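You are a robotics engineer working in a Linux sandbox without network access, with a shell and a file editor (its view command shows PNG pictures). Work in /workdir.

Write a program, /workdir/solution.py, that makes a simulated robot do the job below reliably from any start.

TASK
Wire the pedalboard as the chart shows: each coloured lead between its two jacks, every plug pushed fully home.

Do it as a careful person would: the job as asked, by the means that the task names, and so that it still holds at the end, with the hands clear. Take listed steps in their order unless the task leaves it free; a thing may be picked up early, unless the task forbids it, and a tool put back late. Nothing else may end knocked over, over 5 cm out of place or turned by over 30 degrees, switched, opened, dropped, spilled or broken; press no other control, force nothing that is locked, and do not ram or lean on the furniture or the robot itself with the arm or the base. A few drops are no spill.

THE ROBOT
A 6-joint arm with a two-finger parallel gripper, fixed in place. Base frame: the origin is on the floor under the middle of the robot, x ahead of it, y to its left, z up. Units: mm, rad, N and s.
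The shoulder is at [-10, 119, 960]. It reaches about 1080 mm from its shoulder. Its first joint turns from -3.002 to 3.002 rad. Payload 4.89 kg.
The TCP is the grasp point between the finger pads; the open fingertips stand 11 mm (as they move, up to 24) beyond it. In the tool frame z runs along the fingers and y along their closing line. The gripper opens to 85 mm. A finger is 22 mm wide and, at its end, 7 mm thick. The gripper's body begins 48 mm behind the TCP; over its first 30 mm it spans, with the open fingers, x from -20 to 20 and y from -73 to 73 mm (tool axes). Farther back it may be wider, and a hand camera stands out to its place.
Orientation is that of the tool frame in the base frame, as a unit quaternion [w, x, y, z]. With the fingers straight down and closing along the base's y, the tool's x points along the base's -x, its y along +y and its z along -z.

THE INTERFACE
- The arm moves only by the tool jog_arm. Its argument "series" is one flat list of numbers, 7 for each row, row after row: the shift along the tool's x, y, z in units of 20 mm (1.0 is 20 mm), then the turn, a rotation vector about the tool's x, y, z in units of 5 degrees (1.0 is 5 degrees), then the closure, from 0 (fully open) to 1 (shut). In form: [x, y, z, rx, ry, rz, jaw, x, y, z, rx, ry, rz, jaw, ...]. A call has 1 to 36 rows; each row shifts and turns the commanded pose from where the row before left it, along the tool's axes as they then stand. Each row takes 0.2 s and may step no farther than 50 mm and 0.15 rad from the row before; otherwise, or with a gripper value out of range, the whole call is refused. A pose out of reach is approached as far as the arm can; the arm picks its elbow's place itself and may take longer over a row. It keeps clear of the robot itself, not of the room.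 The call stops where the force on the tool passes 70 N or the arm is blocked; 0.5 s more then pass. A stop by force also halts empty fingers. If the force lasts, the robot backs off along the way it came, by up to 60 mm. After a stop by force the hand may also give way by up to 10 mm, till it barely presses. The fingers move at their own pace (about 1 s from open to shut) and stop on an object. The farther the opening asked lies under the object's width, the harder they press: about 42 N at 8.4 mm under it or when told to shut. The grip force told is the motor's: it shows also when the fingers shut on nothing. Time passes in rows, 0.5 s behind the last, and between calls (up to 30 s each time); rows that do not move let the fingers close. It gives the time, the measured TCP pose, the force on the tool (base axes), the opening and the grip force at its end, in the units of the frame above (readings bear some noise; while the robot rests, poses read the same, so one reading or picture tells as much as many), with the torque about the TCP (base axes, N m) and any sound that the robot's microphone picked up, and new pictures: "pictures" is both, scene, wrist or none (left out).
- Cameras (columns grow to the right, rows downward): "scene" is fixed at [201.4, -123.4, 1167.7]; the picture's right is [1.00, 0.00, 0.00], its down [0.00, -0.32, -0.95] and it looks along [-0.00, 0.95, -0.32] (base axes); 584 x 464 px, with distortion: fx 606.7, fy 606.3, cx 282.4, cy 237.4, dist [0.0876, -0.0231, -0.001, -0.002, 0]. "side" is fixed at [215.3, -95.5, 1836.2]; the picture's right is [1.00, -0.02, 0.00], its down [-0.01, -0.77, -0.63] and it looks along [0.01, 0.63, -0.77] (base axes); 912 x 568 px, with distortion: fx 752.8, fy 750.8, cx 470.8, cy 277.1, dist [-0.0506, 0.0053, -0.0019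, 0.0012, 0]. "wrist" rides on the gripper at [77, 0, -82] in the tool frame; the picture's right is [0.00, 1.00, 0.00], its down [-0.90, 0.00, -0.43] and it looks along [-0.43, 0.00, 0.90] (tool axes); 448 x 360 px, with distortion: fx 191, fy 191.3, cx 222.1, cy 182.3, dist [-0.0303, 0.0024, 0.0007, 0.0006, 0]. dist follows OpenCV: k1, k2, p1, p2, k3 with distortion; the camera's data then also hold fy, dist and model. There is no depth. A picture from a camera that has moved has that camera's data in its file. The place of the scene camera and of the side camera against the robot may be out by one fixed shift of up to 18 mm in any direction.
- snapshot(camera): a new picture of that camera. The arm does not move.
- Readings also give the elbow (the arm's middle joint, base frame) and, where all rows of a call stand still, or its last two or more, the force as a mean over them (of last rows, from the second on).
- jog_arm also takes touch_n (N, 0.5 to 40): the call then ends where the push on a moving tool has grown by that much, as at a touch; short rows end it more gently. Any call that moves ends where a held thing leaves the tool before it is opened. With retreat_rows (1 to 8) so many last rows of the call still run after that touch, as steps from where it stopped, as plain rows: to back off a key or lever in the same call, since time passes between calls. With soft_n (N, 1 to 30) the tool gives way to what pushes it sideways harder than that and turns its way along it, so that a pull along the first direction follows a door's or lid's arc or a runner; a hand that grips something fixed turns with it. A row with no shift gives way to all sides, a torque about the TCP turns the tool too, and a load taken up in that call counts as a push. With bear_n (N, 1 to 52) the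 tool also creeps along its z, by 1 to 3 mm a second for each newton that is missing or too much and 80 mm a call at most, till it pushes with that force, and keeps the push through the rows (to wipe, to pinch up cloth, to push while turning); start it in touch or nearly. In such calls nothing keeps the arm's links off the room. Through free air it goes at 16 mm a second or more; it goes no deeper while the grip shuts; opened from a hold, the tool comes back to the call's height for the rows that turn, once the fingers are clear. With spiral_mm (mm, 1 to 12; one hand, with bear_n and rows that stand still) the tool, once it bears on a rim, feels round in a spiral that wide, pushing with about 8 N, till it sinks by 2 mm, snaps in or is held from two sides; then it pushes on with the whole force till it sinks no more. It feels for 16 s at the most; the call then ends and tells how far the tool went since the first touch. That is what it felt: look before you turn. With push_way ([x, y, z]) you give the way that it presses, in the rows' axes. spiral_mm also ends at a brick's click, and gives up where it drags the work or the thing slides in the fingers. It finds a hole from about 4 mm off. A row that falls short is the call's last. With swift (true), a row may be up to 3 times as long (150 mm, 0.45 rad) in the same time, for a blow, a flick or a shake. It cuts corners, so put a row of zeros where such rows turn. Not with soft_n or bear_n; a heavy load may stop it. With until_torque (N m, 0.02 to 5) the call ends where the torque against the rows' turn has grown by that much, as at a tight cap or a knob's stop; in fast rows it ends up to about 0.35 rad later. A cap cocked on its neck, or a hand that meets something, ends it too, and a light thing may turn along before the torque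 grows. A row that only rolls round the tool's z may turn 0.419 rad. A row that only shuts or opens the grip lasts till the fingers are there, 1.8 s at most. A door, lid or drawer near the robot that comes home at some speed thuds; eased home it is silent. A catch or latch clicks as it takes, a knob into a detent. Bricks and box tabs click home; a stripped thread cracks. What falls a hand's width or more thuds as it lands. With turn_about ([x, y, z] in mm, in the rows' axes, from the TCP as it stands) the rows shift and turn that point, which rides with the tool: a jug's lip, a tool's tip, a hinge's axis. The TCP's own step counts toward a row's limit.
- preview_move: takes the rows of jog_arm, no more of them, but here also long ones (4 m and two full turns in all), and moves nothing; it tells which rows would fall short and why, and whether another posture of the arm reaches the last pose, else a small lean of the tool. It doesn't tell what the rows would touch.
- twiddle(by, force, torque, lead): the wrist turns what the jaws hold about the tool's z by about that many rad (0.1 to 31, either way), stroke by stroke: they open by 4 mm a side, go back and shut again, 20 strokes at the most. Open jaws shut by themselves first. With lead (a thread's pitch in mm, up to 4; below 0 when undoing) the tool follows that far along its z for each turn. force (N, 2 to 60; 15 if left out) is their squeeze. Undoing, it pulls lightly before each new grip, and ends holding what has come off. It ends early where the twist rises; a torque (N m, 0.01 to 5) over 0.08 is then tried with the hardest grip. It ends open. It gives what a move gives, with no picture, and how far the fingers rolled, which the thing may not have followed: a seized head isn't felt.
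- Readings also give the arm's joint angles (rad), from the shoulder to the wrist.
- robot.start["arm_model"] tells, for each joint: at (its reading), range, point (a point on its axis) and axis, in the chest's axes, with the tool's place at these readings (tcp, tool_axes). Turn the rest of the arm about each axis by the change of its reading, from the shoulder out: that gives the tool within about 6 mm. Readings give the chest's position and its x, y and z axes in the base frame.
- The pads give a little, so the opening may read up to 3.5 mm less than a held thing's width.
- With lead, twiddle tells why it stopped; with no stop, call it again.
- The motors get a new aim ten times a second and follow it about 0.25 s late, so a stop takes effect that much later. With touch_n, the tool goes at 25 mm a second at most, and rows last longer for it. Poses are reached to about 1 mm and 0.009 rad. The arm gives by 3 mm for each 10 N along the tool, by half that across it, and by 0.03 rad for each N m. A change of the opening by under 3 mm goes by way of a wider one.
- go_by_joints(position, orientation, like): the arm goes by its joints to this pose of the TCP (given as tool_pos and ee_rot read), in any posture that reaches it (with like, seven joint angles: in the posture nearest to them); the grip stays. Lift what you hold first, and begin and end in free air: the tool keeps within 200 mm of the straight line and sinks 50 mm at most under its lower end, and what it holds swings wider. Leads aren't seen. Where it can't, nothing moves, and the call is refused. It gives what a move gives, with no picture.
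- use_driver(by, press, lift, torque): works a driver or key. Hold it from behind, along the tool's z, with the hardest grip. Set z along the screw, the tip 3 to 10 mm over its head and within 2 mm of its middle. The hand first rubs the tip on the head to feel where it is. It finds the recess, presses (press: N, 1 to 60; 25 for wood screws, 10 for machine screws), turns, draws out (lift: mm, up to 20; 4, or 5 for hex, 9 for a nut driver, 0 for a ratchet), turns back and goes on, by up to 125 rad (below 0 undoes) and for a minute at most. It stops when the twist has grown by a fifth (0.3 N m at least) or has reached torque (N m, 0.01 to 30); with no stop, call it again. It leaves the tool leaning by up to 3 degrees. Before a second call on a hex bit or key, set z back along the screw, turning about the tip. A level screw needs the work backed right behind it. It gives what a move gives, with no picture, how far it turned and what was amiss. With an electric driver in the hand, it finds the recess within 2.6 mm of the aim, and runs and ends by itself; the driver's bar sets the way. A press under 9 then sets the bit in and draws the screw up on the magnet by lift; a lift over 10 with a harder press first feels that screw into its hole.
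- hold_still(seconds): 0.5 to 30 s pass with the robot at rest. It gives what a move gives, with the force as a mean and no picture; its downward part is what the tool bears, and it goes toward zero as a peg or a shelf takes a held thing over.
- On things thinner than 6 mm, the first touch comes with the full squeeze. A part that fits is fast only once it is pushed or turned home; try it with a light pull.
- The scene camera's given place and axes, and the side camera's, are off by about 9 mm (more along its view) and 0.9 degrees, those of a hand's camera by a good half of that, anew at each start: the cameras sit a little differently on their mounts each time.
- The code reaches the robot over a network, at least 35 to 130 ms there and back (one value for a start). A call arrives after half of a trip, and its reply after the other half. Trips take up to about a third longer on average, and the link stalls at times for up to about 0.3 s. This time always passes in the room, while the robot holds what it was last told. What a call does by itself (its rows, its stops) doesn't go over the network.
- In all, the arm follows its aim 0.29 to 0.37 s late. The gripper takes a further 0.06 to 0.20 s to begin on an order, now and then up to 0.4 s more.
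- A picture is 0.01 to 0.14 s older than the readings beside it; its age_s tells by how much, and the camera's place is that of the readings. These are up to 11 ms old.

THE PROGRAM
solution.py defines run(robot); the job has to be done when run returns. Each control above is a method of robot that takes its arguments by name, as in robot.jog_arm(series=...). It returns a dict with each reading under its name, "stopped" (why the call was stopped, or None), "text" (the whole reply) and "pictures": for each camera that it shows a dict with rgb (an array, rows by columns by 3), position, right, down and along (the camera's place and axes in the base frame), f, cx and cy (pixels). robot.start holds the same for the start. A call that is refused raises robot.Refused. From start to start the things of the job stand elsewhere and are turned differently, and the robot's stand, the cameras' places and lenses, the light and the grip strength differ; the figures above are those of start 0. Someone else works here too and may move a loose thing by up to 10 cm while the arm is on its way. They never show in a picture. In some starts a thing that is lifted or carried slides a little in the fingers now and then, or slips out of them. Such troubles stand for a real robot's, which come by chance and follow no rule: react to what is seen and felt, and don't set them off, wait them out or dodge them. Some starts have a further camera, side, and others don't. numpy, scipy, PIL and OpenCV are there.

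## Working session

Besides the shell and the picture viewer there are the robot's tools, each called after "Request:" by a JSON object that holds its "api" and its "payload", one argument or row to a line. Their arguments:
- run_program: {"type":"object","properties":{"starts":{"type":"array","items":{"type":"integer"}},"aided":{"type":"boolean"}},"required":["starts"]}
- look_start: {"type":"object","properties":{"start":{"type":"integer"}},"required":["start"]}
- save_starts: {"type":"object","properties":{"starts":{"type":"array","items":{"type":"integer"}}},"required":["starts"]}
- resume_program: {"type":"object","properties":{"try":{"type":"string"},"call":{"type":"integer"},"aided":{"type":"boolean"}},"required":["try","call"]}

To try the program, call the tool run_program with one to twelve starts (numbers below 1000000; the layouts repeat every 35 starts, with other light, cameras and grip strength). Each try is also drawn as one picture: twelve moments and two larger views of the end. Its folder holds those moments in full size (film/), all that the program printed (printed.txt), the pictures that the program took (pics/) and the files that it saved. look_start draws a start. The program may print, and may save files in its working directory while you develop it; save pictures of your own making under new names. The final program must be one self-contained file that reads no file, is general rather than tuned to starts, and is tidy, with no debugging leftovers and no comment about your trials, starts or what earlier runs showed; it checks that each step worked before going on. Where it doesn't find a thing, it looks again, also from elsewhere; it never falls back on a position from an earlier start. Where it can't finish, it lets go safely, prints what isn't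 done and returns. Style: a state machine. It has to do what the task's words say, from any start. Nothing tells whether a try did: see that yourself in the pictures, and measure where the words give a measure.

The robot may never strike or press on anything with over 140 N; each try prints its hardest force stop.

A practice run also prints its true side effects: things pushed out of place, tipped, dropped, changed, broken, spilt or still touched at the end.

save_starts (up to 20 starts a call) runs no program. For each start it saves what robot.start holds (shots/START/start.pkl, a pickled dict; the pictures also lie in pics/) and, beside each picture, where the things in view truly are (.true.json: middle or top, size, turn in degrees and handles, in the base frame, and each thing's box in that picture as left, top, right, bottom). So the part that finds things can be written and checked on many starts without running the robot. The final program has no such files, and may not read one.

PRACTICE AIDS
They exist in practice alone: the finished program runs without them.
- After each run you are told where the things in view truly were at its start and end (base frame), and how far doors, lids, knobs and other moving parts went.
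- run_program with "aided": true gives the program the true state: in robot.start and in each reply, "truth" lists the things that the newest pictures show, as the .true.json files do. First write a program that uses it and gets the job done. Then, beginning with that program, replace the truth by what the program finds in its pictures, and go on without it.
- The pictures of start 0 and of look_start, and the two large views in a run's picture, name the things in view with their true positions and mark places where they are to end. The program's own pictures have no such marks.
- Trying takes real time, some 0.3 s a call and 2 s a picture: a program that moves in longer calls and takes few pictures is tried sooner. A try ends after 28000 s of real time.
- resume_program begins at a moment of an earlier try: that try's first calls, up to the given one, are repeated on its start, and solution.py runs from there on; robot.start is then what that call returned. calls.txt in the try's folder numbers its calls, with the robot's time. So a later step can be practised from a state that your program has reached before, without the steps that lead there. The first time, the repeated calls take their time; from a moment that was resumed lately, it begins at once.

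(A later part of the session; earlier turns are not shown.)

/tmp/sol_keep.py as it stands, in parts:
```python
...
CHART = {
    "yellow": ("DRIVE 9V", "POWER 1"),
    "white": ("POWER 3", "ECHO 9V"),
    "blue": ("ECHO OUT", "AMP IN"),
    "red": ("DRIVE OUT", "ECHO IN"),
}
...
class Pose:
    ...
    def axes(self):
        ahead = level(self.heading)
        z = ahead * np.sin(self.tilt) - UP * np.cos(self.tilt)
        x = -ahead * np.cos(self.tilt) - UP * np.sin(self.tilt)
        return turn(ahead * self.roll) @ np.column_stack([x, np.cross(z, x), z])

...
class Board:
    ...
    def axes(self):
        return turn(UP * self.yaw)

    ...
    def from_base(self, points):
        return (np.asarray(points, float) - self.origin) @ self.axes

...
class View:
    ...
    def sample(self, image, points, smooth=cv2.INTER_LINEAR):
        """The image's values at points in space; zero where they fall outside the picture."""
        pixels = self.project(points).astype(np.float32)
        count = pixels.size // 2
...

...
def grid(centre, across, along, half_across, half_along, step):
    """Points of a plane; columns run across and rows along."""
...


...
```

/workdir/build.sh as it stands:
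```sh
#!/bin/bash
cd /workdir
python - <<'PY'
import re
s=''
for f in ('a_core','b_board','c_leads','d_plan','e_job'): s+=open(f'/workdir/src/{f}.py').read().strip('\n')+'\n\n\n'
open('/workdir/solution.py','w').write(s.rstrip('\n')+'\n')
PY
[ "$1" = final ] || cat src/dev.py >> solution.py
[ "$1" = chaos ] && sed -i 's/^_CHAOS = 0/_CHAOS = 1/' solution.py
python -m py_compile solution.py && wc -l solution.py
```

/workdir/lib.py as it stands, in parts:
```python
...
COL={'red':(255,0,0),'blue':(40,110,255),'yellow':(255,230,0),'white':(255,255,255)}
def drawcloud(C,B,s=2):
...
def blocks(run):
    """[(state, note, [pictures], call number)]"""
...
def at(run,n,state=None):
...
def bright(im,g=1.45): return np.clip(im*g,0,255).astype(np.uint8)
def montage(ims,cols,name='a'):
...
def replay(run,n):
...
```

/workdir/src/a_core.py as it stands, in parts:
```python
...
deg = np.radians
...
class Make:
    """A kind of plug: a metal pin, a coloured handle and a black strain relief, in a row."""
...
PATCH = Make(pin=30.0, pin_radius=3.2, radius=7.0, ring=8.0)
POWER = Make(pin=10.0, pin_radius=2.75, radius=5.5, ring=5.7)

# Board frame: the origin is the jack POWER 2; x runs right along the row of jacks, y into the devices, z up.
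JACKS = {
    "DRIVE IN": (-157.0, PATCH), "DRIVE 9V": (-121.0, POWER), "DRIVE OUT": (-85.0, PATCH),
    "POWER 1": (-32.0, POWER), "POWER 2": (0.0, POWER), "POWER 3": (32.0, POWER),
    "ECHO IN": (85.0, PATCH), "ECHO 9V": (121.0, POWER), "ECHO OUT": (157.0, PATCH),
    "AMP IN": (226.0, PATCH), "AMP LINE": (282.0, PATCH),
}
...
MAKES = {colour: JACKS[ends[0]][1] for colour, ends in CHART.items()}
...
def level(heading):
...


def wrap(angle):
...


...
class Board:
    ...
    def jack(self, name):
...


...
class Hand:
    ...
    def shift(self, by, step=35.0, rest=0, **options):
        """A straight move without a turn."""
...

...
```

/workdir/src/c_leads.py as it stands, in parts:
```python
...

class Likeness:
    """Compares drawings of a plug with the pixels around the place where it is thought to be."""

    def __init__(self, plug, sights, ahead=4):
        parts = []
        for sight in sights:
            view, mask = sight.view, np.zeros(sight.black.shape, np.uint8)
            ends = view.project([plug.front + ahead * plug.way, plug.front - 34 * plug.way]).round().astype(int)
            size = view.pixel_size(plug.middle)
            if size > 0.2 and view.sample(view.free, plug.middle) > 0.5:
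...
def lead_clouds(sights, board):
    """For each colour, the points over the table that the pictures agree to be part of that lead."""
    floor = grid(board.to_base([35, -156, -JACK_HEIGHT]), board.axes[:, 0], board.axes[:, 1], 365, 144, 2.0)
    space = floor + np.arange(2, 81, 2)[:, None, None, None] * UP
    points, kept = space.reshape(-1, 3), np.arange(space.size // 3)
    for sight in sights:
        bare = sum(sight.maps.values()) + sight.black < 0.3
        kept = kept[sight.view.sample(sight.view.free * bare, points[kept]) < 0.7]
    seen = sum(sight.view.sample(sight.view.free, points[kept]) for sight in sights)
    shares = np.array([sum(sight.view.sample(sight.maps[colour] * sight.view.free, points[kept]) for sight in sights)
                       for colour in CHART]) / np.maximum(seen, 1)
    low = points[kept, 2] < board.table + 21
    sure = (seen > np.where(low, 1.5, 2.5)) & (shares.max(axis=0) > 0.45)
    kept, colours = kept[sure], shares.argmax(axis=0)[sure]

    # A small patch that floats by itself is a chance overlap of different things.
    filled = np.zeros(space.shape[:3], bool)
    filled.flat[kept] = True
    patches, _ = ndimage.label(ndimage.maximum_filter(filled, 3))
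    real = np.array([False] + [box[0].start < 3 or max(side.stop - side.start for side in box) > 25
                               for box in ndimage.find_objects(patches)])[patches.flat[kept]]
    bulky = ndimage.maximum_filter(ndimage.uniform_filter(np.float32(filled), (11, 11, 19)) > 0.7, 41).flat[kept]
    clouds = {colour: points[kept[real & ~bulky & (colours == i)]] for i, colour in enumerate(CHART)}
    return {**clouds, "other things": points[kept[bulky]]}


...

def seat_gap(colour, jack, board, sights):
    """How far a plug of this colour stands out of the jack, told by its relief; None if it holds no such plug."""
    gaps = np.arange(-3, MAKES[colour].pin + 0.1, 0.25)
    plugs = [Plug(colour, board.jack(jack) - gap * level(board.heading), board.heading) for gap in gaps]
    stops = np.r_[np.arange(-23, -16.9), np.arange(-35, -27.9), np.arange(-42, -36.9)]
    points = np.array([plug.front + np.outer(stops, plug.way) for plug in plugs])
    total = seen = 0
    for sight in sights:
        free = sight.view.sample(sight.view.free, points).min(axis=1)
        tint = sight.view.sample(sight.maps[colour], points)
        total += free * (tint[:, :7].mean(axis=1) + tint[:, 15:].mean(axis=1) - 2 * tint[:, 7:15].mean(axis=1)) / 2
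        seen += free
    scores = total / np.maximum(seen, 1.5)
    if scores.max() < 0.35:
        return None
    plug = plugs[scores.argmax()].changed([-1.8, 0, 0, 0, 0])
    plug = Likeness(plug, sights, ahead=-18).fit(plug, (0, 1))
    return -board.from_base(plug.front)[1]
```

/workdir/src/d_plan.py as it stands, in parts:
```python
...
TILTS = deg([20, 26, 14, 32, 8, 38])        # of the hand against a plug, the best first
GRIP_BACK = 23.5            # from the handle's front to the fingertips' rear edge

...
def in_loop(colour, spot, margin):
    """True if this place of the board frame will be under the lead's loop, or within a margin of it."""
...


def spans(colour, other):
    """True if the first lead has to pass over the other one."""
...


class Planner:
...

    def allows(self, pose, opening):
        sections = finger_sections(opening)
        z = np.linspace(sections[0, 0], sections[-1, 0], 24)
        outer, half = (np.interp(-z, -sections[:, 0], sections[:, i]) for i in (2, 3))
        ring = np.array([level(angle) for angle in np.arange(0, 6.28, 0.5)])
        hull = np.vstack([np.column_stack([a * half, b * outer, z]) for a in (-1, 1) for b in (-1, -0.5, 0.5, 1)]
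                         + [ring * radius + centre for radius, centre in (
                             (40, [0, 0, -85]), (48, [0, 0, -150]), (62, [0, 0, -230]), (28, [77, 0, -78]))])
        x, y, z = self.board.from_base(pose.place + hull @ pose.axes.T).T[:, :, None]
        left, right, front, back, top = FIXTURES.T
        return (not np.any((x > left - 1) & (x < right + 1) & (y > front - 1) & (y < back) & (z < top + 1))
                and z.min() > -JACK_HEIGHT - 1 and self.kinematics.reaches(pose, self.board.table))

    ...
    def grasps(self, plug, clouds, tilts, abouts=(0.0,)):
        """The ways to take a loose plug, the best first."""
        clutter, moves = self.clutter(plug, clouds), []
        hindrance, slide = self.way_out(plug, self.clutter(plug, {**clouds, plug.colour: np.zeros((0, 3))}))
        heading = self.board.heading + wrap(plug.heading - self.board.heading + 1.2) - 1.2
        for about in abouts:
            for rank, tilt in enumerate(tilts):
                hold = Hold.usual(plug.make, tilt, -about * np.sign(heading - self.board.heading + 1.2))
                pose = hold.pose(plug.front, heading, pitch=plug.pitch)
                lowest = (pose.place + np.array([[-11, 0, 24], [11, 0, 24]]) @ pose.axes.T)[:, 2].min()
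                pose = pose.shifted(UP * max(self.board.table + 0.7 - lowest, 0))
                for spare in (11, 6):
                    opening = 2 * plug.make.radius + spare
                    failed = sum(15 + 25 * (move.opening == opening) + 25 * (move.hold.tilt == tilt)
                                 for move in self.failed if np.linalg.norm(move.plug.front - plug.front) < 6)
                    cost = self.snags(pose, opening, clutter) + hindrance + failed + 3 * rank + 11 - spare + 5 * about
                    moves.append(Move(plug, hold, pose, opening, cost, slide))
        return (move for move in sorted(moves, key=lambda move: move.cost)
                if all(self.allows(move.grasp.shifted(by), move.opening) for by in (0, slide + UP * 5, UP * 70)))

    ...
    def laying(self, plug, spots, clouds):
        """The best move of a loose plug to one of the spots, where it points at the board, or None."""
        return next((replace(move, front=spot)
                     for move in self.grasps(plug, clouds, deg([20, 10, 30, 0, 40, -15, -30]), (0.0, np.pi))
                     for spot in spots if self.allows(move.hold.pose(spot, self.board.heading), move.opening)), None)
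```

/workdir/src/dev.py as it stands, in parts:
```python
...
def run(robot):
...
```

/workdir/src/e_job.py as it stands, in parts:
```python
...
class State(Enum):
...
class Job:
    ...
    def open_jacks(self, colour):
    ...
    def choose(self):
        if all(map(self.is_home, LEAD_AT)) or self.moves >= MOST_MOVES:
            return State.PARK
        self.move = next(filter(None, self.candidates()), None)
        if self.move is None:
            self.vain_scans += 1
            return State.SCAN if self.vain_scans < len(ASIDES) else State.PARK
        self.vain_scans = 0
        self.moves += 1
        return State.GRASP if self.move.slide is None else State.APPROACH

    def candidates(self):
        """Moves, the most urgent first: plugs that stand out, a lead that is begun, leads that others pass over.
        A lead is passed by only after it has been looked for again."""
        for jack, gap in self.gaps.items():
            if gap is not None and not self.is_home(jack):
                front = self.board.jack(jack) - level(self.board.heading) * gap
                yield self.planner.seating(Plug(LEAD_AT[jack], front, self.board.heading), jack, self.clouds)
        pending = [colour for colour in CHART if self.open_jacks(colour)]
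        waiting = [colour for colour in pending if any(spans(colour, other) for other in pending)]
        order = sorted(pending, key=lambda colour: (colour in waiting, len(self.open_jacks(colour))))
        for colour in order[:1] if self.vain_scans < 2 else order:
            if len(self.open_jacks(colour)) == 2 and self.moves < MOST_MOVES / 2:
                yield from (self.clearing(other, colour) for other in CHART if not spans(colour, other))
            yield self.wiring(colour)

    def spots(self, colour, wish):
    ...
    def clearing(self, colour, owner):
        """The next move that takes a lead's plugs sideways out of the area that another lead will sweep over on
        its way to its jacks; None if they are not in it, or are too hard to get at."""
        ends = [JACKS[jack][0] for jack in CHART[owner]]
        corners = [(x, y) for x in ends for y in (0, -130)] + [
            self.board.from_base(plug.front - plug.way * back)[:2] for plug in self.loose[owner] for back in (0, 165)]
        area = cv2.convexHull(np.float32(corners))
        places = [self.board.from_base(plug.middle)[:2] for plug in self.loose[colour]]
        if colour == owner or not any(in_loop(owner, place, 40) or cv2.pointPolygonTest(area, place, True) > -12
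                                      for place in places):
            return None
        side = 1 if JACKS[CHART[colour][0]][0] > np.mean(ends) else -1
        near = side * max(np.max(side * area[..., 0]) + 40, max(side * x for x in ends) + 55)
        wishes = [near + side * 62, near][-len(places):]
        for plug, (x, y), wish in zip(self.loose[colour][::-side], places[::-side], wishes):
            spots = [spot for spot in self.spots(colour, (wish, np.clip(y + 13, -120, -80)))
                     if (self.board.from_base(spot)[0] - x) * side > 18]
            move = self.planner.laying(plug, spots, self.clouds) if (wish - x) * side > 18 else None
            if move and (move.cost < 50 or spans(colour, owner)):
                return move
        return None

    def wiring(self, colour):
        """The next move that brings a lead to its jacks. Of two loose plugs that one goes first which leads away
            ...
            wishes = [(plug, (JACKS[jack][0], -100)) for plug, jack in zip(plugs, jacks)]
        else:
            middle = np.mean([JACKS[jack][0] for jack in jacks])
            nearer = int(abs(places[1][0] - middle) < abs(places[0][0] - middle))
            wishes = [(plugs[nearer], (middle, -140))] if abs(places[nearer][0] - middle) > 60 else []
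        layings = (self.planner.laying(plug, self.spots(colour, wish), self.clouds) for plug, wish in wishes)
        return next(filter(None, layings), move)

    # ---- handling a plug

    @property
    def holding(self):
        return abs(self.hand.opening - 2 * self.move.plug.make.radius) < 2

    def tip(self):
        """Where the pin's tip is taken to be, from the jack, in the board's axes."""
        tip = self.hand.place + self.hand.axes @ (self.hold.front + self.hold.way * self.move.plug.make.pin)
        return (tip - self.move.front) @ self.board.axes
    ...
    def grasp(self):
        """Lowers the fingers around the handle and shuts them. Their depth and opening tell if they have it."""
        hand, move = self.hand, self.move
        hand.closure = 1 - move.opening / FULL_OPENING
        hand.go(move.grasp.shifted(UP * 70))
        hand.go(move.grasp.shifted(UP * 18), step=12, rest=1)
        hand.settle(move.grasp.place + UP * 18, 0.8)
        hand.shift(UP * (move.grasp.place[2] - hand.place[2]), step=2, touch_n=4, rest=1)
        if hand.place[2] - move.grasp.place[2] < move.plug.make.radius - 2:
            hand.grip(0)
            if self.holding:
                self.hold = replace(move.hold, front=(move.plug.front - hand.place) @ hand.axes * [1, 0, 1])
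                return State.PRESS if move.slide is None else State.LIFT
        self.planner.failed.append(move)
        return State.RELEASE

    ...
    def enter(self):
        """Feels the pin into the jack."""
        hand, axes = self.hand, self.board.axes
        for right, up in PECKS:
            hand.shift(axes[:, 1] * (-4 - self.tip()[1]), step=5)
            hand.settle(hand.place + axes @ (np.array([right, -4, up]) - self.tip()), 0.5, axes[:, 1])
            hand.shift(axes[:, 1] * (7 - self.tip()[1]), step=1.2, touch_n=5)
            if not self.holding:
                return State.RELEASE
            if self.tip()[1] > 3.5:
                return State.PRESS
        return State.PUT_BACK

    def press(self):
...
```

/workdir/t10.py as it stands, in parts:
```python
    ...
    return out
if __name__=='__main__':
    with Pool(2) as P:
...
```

View /workdir/runs/014_start73/film.png

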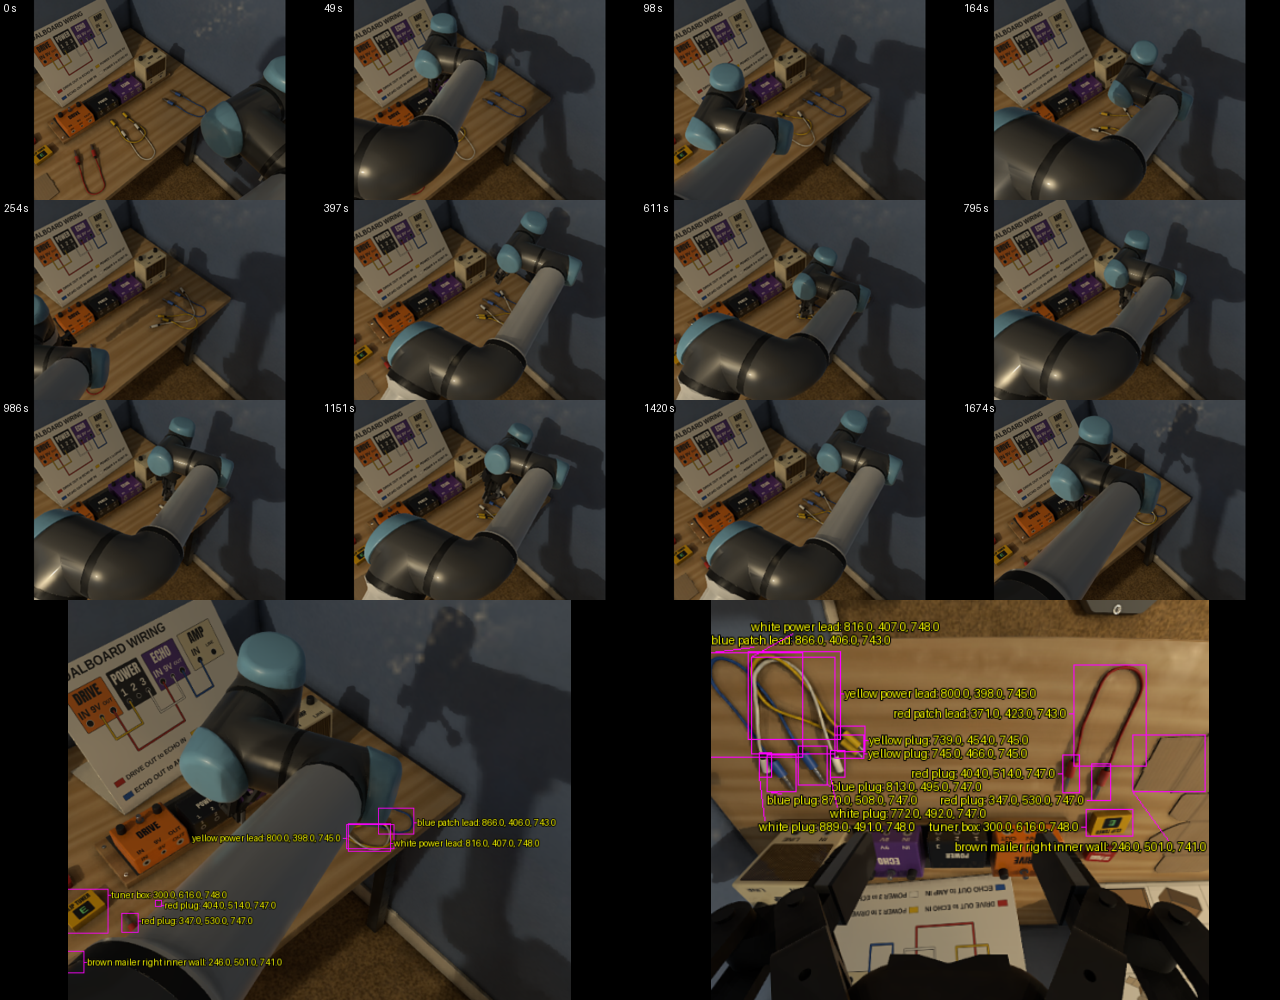

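```bash
cd /workdir && cat t7.py t8.py; grep -n -A8 "^\[210\] scan" runs/014_start58/trace.txt; grep -n -A8 "^\[224\] scan" runs/014_start59/trace.txt; ./tr.sh 014_start91 380
```

```text
from lib import *
import sys
ims=[]
for run,n0 in eval(sys.argv[1]):
    L,Bk=blocks(run); B,m=note(L)
    i0=[i for i,b in enumerate(Bk) if b['n']==n0 and b['state']=='scan'][0]
    for b in Bk[i0+1:]:
        if b['state'] in('scan',): break
        if b['state'] in('lift','carry','press'):
            for x in b['pics']: ims.append(cv2.resize(bright(x[2]['rgb'],1.7)[120:260,172:272],None,fx=3,fy=3,interpolation=cv2.INTER_CUBIC))
        if b['state']=='enter':
            h=b['note']['hold']; H=Hold(**h); mk=MAKES[b['note']['plug']['colour']]; out=[]
            for mm,kw,r in b['calls']:
                if 'touch_n' in kw:
                    tip=(np.array(r['tool_pos'])+toolaxes(r)@(H.front+H.way*mk.pin)-B.jack(b['note']['jack']))@B.axes
                    out.append(str(tip.round(1)))
            print(run,n0,' '.join(out))
montage(ims,6)
from lib import *
import sys
D={PATCH:[],POWER:[]}; M={PATCH:[],POWER:[]}; E={PATCH:[],POWER:[]}; G=[]
for run in sorted(r for r in os.listdir('runs') if any(r.startswith(a) for a in sys.argv[1:])):
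    L,Bk=blocks(run); B,m=note(L); g=[]
    for b in Bk:
        if b['state'] in('enter','press'):
            H=Hold(**b['note']['hold']); mk=MAKES[b['note']['plug']['colour']]
            T=[(np.array(r['tool_pos'])+toolaxes(r)@(H.front+H.way*mk.pin)-B.jack(b['note']['jack']))@B.axes for mm,kw,r in b['calls'] if 'touch_n' in kw]
            if b['state']=='enter': D[mk].append(T[-1][1]); M[mk]+=[t[1] for t in T[:-1]]
            else: E[mk].append(T[-1]); g.append([r['grip_force'] for mm,kw,r in b['calls'] if 'grip_force' in r][-1])
    G.append(np.median(g))
for mk in D:
    print(mk.pin,'in',np.sort(D[mk]).round(1)[:14],np.median(D[mk]),len(D[mk]),'miss',np.sort(M[mk]).round(1))
    print('   end',np.mean(E[mk],0),np.std(E[mk],0),np.min(E[mk],0),np.max(E[mk],0))
print(np.round(G))
40:[210] scan>choose y(15,-62,6,h-40,p0) w(100,-131,6,h-3,p0) w(148,-132,6,h-3,p0) b(190,-142,7,h-18,p0) b(246,-161,7,h-19,p0) r(-239,-116,7,h8,p0) r(-181,-117,7,h1,p0) D9=-1.0
41-[210] choose>approach y(15,-62,6,h-40,p0) -> POWER 1 tilt 20 about -0 roll 0 open 22.0 cost 0
42-[213] approach>grasp y(15,-62,6,h-40,p0) -> POWER 1 tilt 20 about -0 roll 0 open 22.0 cost 0
43-[219] grasp>lift open 10.7 grip 42.6 dfront [-0.1 -0.   0.1]
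44-[221] lift>carry tip [ 63.1 -45.5  26.3] F [-0.6  0.1 -0.5] open 10.7 calls 2 
45-[224] carry>enter tip [-1.  -5.3 -1. ] F [0.8 0.8 0. ] open 10.7 calls 3 
46-[256] enter>press tip [0.4 4.3 2.6] F [-1.4  2.5  0. ] open 10.7 calls 32 
47-[258] press>release tip [ 0.2 10.1  1.3] F [-0.4 -1.3 -1.6] open 10.7 calls 2 heard: snap
48-[261] release>scan 
44:[224] scan>choose w(139,-48,6,h-24,p0) b(256,-73,7,h6,p0) b(316,-69,7,h5,p0) r(-241,-87,7,h-0,p0) r(-184,-101,7,h-1,p0) D9=-0.9 P1=-0.2 P3=-0.3
45-[224] choose>approach w(139,-48,6,h-24,p0) -> ECHO 9V tilt 20 about -0 roll 0 open 22.0 cost 0
46-[227] approach>grasp w(139,-48,6,h-24,p0) -> ECHO 9V tilt 20 about -0 roll 0 open 22.0 cost 0
47-[233] grasp>lift open 11.1 grip 22.8 dfront [-0.1  0.  -0.5]
48-[235] lift>carry tip [ 26.3 -27.3  26.2] F [-0.2 -0.6  0.7] open 11.1 calls 2 
49-[238] carry>enter tip [-0.6 -4.8 -2.1] F [-0.3  0.   0. ] open 11.1 calls 3 
50-[258] enter>press tip [0.1 4.7 0.6] F [ 4.   0.6 -0.5] open 11.1 calls 20 
51-[260] press>release tip [ 0.2 11.  -0.8] F [  1.6 -16.7   0.4] open 11.1 calls 2 heard: snap
52-[263] release>scan 
== 014_start91
[418] S2+6   | r(-183,-100,7,h0,p0) -> [-0 -135 -35] t-30 o20 c63 slide [-15 -0] | G13.9 [0.3 0 -0.4]
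[456] S2+6 r(-154,-151,7,h38,p0) r(-2,-144,7,h-13,p0)  | r(-154,-151,7,h38,p0) -> DRIVE OUT t20 o25 c4 slide [-12 -9] | G13.6 [-1.2 0 0.1] | E12 P4 18.1 NOSNAP>put_back put_back>lay 
[514] S2+6 r(-83,-187,7,h12,p0) r(2,-154,7,h-3,p0)  | r(-83,-187,7,h12,p0) -> DRIVE OUT t20 o25 c0 | G13.7 [1.4 0 -1] | E4 P2 30.3 snap
[557] S1+7 r(13,-139,7,h-67,p0)  | r(13,-139,7,h-67,p0) -> ECHO IN t20 o25 c6 slide [-28 -12] | G14.0 [0.4 0 -0.3] | E6 P2 30.7 snap
[601] S0+8   | park
```

```bash
cd /workdir && export OMP_NUM_THREADS=1 OPENBLAS_NUM_THREADS=1; python t7.py "[('014_start58',210),('014_start59',224),('014_start91',456),('014_start76',292)]"; grep -A10 "^\[456\] scan" runs/014_start91/trace.txt
```

```text
014_start58 210 [ 0.1  3.5 -0.4] [0.1 2.5 1.3] [-0.5  0.9 -3. ] [2.1 1.2 0.4] [-2.   1.5  0.3] [-0.1  2.2  3.6] [-0.6  1.  -5.6] [0.4 4.3 2.6]
014_start59 224 [ 0.1  1.3 -0.7] [0.4 2.6 1. ] [ 0.7  1.  -3. ] [ 2.9  1.2 -0.3] [0.1 4.7 0.6]
014_start91 456 [-0.8  0.6  0.1] [-0.7  0.3  2.6] [-0.2  7.1 -2.6]
014_start76 292 [0.  1.1 0. ] [-0.4  2.   1.5] [ 0.1  4.7 -1.3]
[456] scan>choose r(-154,-151,7,h38,p0) r(-2,-144,7,h-13,p0) D9=-0.9 P1=-0.3 P3=-0.5 E9=-0.4 EO=-0.8 AI=-1.9
[456] choose>approach r(-154,-151,7,h38,p0) -> DRIVE OUT tilt 20 about -0 roll 0 open 25.0 cost 4 slide [-12.  -9.]
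[459] approach>grasp r(-154,-151,7,h37,p0) -> DRIVE OUT tilt 20 about -0 roll 0 open 25.0 cost 4 slide [-12.  -9.]
[465] grasp>lift open 13.6 grip 33.0 dfront [-1.2  0.   0.1]
[469] lift>carry tip [-107.3 -124.1   30.2] F [ 0.6  0.2 -0.2] open 13.6 calls 4 
[472] carry>enter tip [ 0.7 -2.6 -1.2] F [ 0.6  0.7 -0.4] open 13.6 calls 3 
[484] enter>press tip [-0.2  7.1 -2.6] F [2.4 0.  0.4] open 13.6 calls 12 
[488] press>put_back tip [ 0.2 18.1 -2. ] F [ 0.1 -2.1  3.4] open 13.6 calls 4 
[490] put_back>lay 
[493] lay>release 
[496] release>scan 
```

View /workdir/v/a.png

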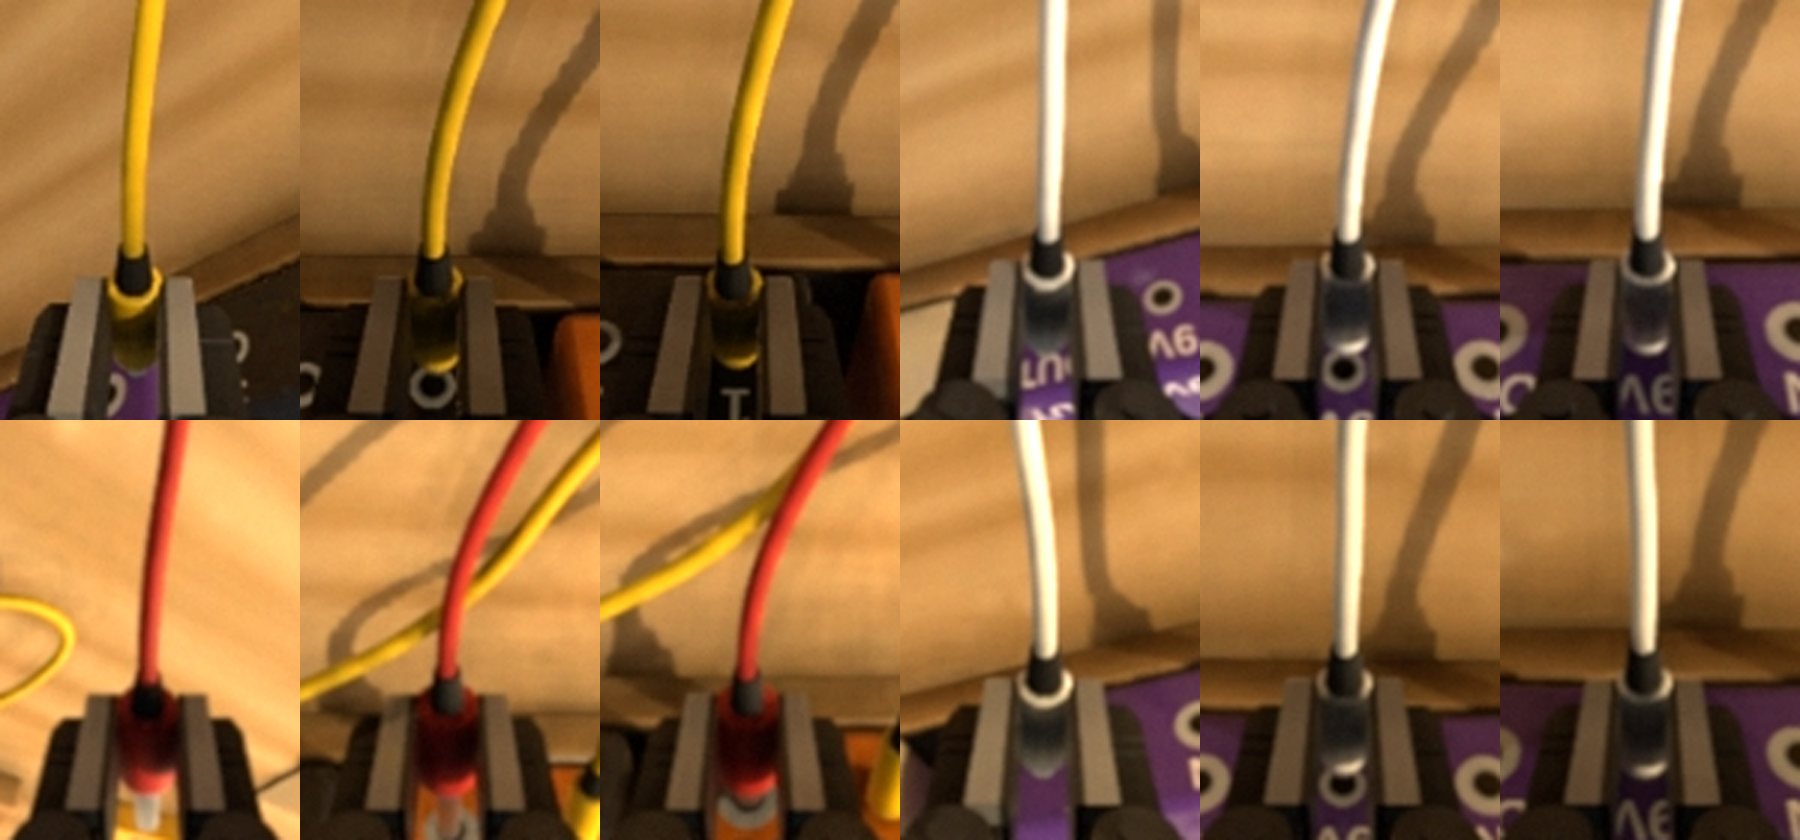

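```bash
cd /workdir && export OMP_NUM_THREADS=1 OPENBLAS_NUM_THREADS=1; cat > t14.py <<'E'
from lib import *
import sys, itertools
from scipy.spatial import cKDTree
from multiprocessing import Pool
def one(run):
    L,Bk=blocks(run); out=[]; ims=[]
    b=[b for b in Bk if b['state']=='scan'][0]
    job=replay(run,b['n']); B=job.board
    for a,c in itertools.combinations(CHART,2):
        P,Q=job.clouds[a],job.clouds[c]
        dp=cKDTree(Q[:,:2]).query(P[:,:2])[0]; dq=cKDTree(P[:,:2]).query(Q[:,:2])[0]
        if (dp<5).sum()>3:
            out.append(f"{run} {a[0]}/{c[0]} n {(dp<5).sum()} {(dq<5).sum()} mean {P[dp<5,2].mean()-B.table:.1f} {Q[dq<5,2].mean()-B.table:.1f} at {B.from_base(P[dp<5].mean(0))[:2].round()}")
            m=P[dp<5].mean(0); v=min((s.view for s in job.sights if s.view.sample(s.view.free,m)>0.5),key=lambda v:np.linalg.norm((v.place-m)[:2]))
            im=bright(v.sample(v.rgb,grid(np.r_[m[:2],B.table+5],B.axes[:,0],-B.axes[:,1],70,70,0.5),cv2.INTER_CUBIC)).copy()
            cv2.putText(im,run[4:],(3,14),0,0.5,(0,255,0)); ims.append(im)
    return out,ims
if __name__=='__main__':
    I=[]
    with Pool(2) as P:
        for o,ims in P.imap(one,sorted(r for r in os.listdir('runs') if any(r.startswith(a) for a in sys.argv[1:]))):
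            for s in o: print(s)
            I+=ims
    montage(I,5)
E
python t14.py 010 012 013 014
```

```text
010_start16 y/r n 346 268 mean 7.9 6.0 at [ -60. -205.]
010_start16 w/r n 26 94 mean 7.8 6.5 at [-143.  -87.]
010_start2 w/b n 58 149 mean 7.7 8.6 at [ 238. -131.]
010_start3 y/w n 177 103 mean 12.1 6.3 at [   3. -155.]
010_start3 w/b n 30 97 mean 6.7 6.8 at [254. -95.]
010_start7 y/w n 51 159 mean 5.8 11.2 at [  22. -157.]
010_start7 w/r n 10 57 mean 10.4 5.4 at [-213.  -81.]
012_start36 w/b n 108 252 mean 4.2 8.8 at [ 186. -161.]
012_start40 y/r n 126 148 mean 7.2 6.6 at [ -88. -237.]
012_start40 w/b n 34 107 mean 7.7 8.6 at [ 205. -146.]
012_start40 w/r n 10 49 mean 7.6 5.7 at [-168. -100.]
012_start41 y/w n 65 98 mean 3.3 4.4 at [  58. -184.]
012_start41 w/b n 37 150 mean 5.8 7.7 at [ 121. -177.]
012_start43 w/b n 22 84 mean 7.5 7.0 at [234. -75.]
012_start44 y/w n 49 60 mean 3.2 4.0 at [  86. -197.]
012_start44 w/b n 8 94 mean 3.2 5.5 at [ 215. -147.]
012_start45 w/b n 57 150 mean 5.9 7.5 at [ 182. -160.]
012_start46 y/w n 110 54 mean 6.9 12.3 at [  26. -171.]
012_start46 w/b n 23 82 mean 8.1 6.8 at [ 197. -137.]
012_start47 w/b n 194 216 mean 6.8 6.7 at [ 202. -191.]
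012_start47 w/r n 4 67 mean 7.5 6.5 at [-115.  -92.]
013_start48 w/b n 60 241 mean 6.4 8.8 at [ 120. -173.]
013_start48 w/r n 9 30 mean 8.4 5.7 at [-162. -102.]
013_start49 w/b n 7 61 mean 56.3 39.8 at [330. -85.]
013_start50 y/r n 37 81 mean 6.0 5.8 at [ -91. -209.]
013_start50 w/b n 37 120 mean 6.4 8.1 at [ 217. -141.]
013_start50 w/r n 8 54 mean 7.0 5.8 at [-175.  -92.]
013_start52 y/r n 56 33 mean 5.4 3.3 at [ -62. -203.]
013_start52 w/b n 33 91 mean 7.0 8.1 at [251. -92.]
013_start52 w/r n 28 73 mean 8.4 7.3 at [-139. -141.]
013_start53 w/r n 5 35 mean 7.6 6.1 at [-144.  -97.]
013_start54 w/b n 62 114 mean 7.8 7.6 at [236. -54.]
013_start55 w/b n 55 114 mean 6.9 7.8 at [274. -78.]
013_start56 y/w n 6 18 mean 3.0 4.7 at [  41. -128.]
013_start56 w/b n 15 70 mean 7.2 6.3 at [281. -69.]
014_start57 w/b n 45 90 mean 7.2 7.6 at [255. -80.]
014_start57 w/r n 10 26 mean 11.2 8.2 at [-125. -164.]
014_start58 y/w n 71 218 mean 13.3 29.7 at [  39. -164.]
014_start59 w/b n 41 104 mean 8.5 6.6 at [295. -51.]
014_start73 y/w n 182 140 mean 13.8 7.4 at [  13. -155.]
014_start73 w/b n 53 115 mean 7.1 7.4 at [264. -93.]
014_start76 y/w n 62 88 mean 3.2 4.2 at [  59. -186.]
014_start76 w/b n 44 139 mean 6.9 7.2 at [ 129. -173.]
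014_start80 w/b n 52 170 mean 6.3 7.4 at [ 182. -155.]
014_start83 y/b n 108 162 mean 8.1 10.6 at [  79. -234.]
014_start83 w/b n 77 177 mean 6.0 7.7 at [ 118. -173.]
014_start83 w/r n 4 41 mean 8.5 5.6 at [-139.  -98.]
014_start91 y/w n 6 26 mean 2.7 5.3 at [  40. -129.]
014_start91 w/b n 13 45 mean 8.8 5.6 at [286. -68.]
```

View /workdir/v/a.png

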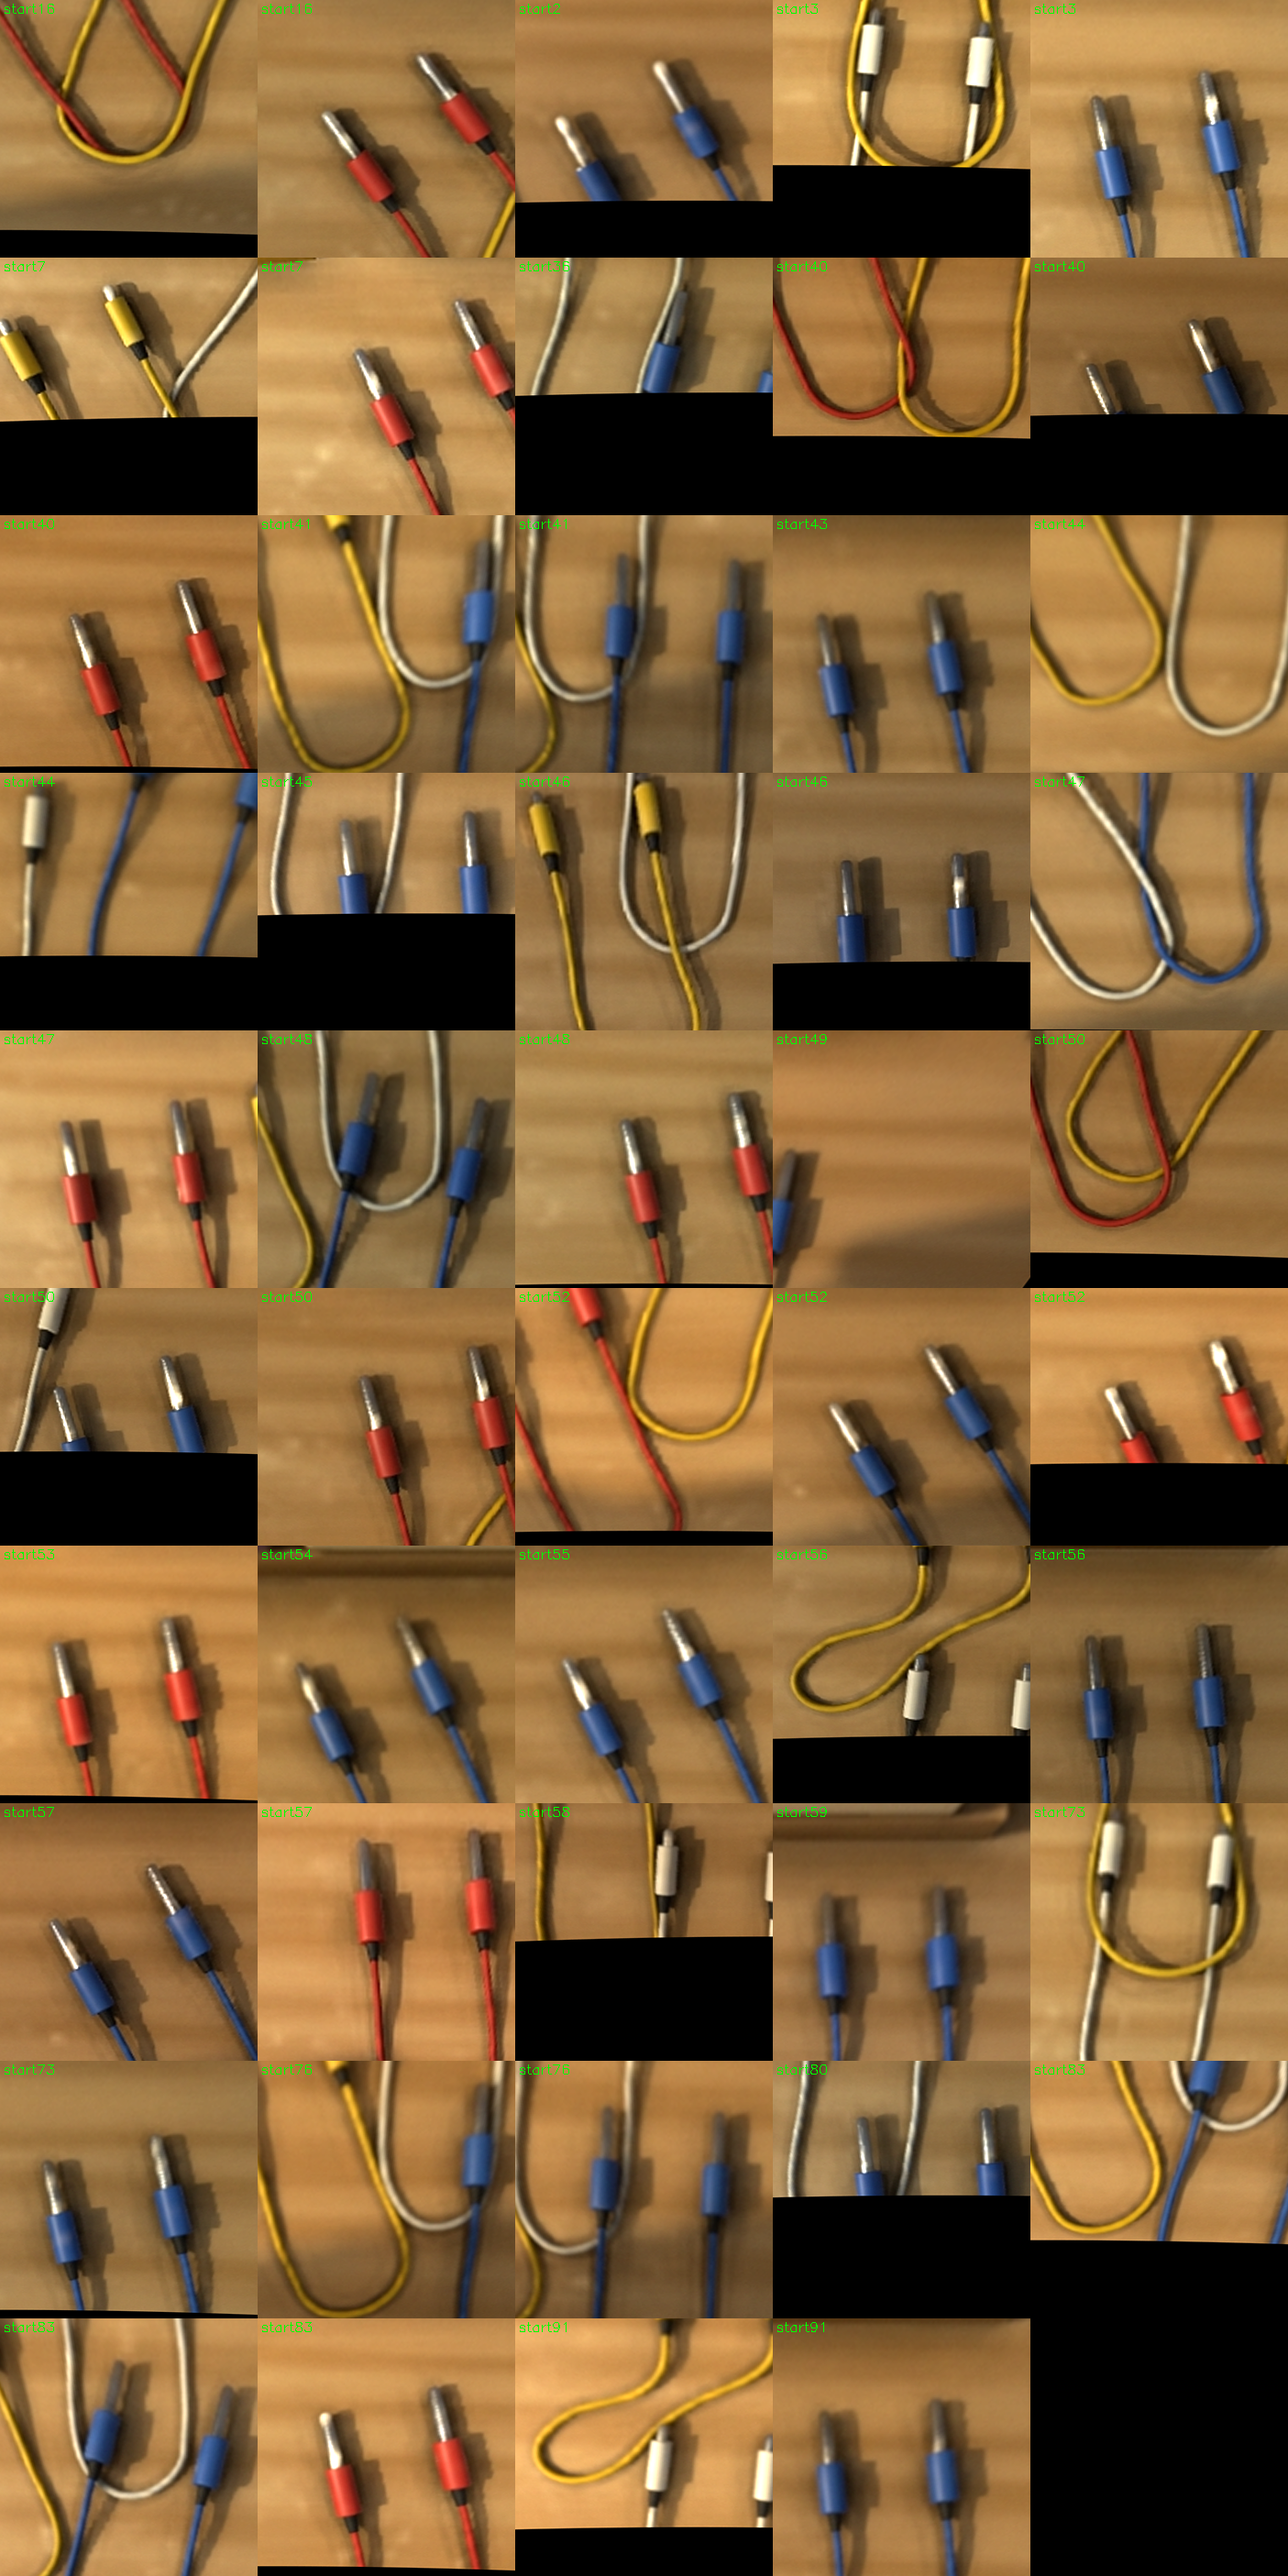

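```bash
cd /workdir && python - <<'E'
def sub(f,a,b):
    s=open(f).read(); assert s.count(a)==1,(f,a,s.count(a)); open(f,'w').write(s.replace(a,b))
A,C,D,J='src/a_core.py','src/c_leads.py','src/d_plan.py','src/e_job.py'
sub(A,"""radius=5.5, ring=5.7)
""","""radius=5.5, ring=5.7)
CORD = Make(pin=0.0, pin_radius=0.0, radius=2.5, ring=0.0)      # bare cable
""")
sub(C,'''class Likeness:
''','''class Stretch(Plug):
    """A piece of cable, to be taken as if it were a plug."""
    make = CORD


class Likeness:
''')
sub(C,'''def seat_gap(''','''def find_stretches(colour, cloud, board):
    """Straight pieces of this lead's cable that lie on the table, each taken to point toward the board."""
    flat, found = np.unique(cloud[cloud[:, 2] < board.table + 7, :2], axis=0), []
    for point in flat:
        near = flat[np.linalg.norm(flat - point, axis=1) < 14]
        middle = np.r_[near.mean(axis=0), board.table + CORD.radius]
        if len(near) < 15 or any(np.linalg.norm(middle - other.middle) < 12 for other in found):
            continue
        (across, along), ways = np.linalg.eigh(np.cov(near.T))
        if across < 2.4 ** 2 and along > 6.5 ** 2:
            heading = board.heading + wrap(2 * (np.arctan2(ways[1, 1], ways[0, 1]) - board.heading)) / 2
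            found.append(Stretch(colour, middle + level(heading) * CORD.handle / 2, heading))
    return found


def seat_gap(''')
sub(D,'''GRIP_BACK = 23.5 ''','''LAYING_TILTS = deg([20, 10, 30, 0, 40, -15, -30])
CORD_TILTS = deg([0, 8, -8, 16])
GRIP_BACK = 23.5 ''')
sub(D,'''    def allows(self''','''    def failures(self, plug):
        """The grasps that failed at about this place."""
        return [move for move in self.failed if np.linalg.norm(move.plug.middle - plug.middle) < 8]

    def allows(self''')
sub(D,'''for move in self.failed if np.linalg.norm(move.plug.front - plug.front) < 6)''','''for move in self.failures(plug))''')
sub(D,'''        return next((replace(move, front=spot)
                     for move in self.grasps(plug, clouds, deg([20, 10, 30, 0, 40, -15, -30]), (0.0, np.pi))
''','''        tilts = CORD_TILTS if plug.make is CORD else LAYING_TILTS
        return next((replace(move, front=spot) for move in self.grasps(plug, clouds, tilts, (0.0, np.pi))
''')
sub(J,'''        return State.GRASP if self.move.slide is None else State.APPROACH
''','''        return State.GRASP if self.move.slide is None or self.move.plug.make is CORD else State.APPROACH
''')
sub(J,'''        A lead is passed by only after it has been looked for again."""''','''        A lead is passed by only after it has been looked for again, or when its grasps keep failing."""''')
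sub(J,'''        order = sorted(pending, key=lambda colour: (colour in waiting, len(self.open_jacks(colour))))
''','''        failed = Counter(move.plug.colour for move in self.planner.failed)
        order = sorted(pending, key=lambda name: (name in waiting, failed[name] // 5, len(self.open_jacks(name))))
''')
sub(J,'''                yield from (self.clearing(other, colour) for other in CHART if not spans(colour, other))
            yield self.wiring(colour)
''','''                yield from (self.clearing(other, colour) for other in pending
                            if other != colour and MAKES[other] is PATCH and not spans(colour, other))
            move = self.wiring(colour)
            if move is None and self.vain_scans >= 2:
                yield self.freeing(colour, None)
            elif move and len(self.planner.failures(move.plug)) % 3 == 2:
                self.planner.failed.append(move)
                yield self.freeing(colour, move.plug)
            yield move
''')
sub(J,'''        """The next move that takes a lead's plugs sideways out of the area that another lead will sweep over on
        its way to its jacks; None if they are not in it, or are too hard to get at."""''','''        """The next move that takes a lead's plugs sideways out of the area that another lead will sweep over on
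        its way to its jacks, where their long pins would catch it; None if they are clear, or hard to get at."""''')
sub(J,'''        if colour == owner or not any(in_loop(owner, place, 40) or cv2.pointPolygonTest(area, place, True) > -12
                                      for place in places):
''','''        if not any(in_loop(owner, place, 40) or cv2.pointPolygonTest(area, place, True) > -12 for place in places):
''')
sub(J,'''    # ---- handling a plug
''','''    def freeing(self, colour, stuck):
        """The move that draws a lead into the open by its cable, when a plug is stuck or is not to be seen."""
        spots = self.spots(colour, (np.mean([JACKS[jack][0] for jack in CHART[colour]]), -150))
        rear = stuck.front - stuck.way * 55 if stuck else spots[0]
        stretches = sorted((stretch for stretch in find_stretches(colour, self.clouds[colour], self.board)
                            if np.linalg.norm(stretch.front - spots[0]) > 40),
                           key=lambda stretch: np.linalg.norm(stretch.middle - rear))
        moves = filter(None, (self.planner.laying(stretch, spots, self.clouds) for stretch in stretches[:10]))
        return min(moves, key=lambda move: move.cost + np.linalg.norm(move.plug.middle - rear) / 3, default=None)

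    # ---- handling a plug
''')
sub(J,"< move.plug.make.radius - 2:","< max(move.plug.make.radius - 2, 2):")
sub(J,'''        return abs(self.hand.opening - 2 * self.move.plug.make.radius) < 2
''','''        make = self.move.plug.make
        return abs(self.hand.opening - 2 * make.radius) < (3.5 if make is CORD else 2)
''')
sub(J,'''        """Feels the pin into the jack."""''','''        """Feels the pin into the jack. Where it only dips in, a firmer push tells the hole from its rim."""''')
sub(J,'''            hand.shift(axes[:, 1] * (7 - self.tip()[1]), step=1.2, touch_n=5)
            if not self.holding:
                return State.RELEASE
            if self.tip()[1] > 3.5:
''','''            hand.shift(axes[:, 1] * (7 - self.tip()[1]), step=1.2, touch_n=5)
            if 2 < self.tip()[1] < 5:
                hand.shift(axes[:, 1] * (8 - self.tip()[1]), step=1.2, touch_n=10)
            if not self.holding:
                return State.RELEASE
            if self.tip()[1] >= 5:
''')
E
./build.sh; export OMP_NUM_THREADS=1 OPENBLAS_NUM_THREADS=1
cat > t15.py <<'E'
from lib import *
import sys,time
COL['other things']=(200,0,200); ims=[]
for run,n,c in eval(sys.argv[1]):
    job=replay(run,n); B=job.board; im=drawcloud(job.clouds,B,2); P=lambda p:tuple(int(v) for v in (B.from_base(p)[:2]*[1,-1]+[331,1])*2)
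    for s in find_stretches(c,job.clouds[c],B): cv2.line(im,P(s.middle-s.way*5),P(s.middle+s.way*5),(0,255,0),2)
    for stuck in job.loose[c][:1]+[None]:
        t=time.time(); m=job.freeing(c,stuck)
        if m: print(run,B.from_base(m.plug.middle).round(),B.from_base(m.front).round(),m.cost,np.degrees(m.hold.tilt),m.hold.about,m.opening,m.slide,round(time.time()-t,1)); cv2.arrowedLine(im,P(m.plug.middle),P(m.front),(0,255,255) if stuck else (255,0,255),1)
    ims.append(im[:620,200:1400])
montage(ims,1)
E
python t15.py "[('014_start73',330,'yellow')]"; sed -n '328,333p' runs/014_start73/calls.txt | cut -c1-120
```

```text
1298 solution.py
014_start73 [ 205. -182.  -40.] [ -80. -150.  -36.] 3.0 0.0 -0.0 16.0 [ 0. -0.  0.] 0.9
014_start73 [ 205. -182.  -40.] [ -80. -150.  -36.] 3.0 0.0 -0.0 16.0 [ 0. -0.  0.] 0.9
328 470.8 s snapshot
329 472.5 s jog_arm
330 472.6 s snapshot
331 483.2 s jog_arm
332 484.8 s jog_arm
333 484.9 s snapshot
```

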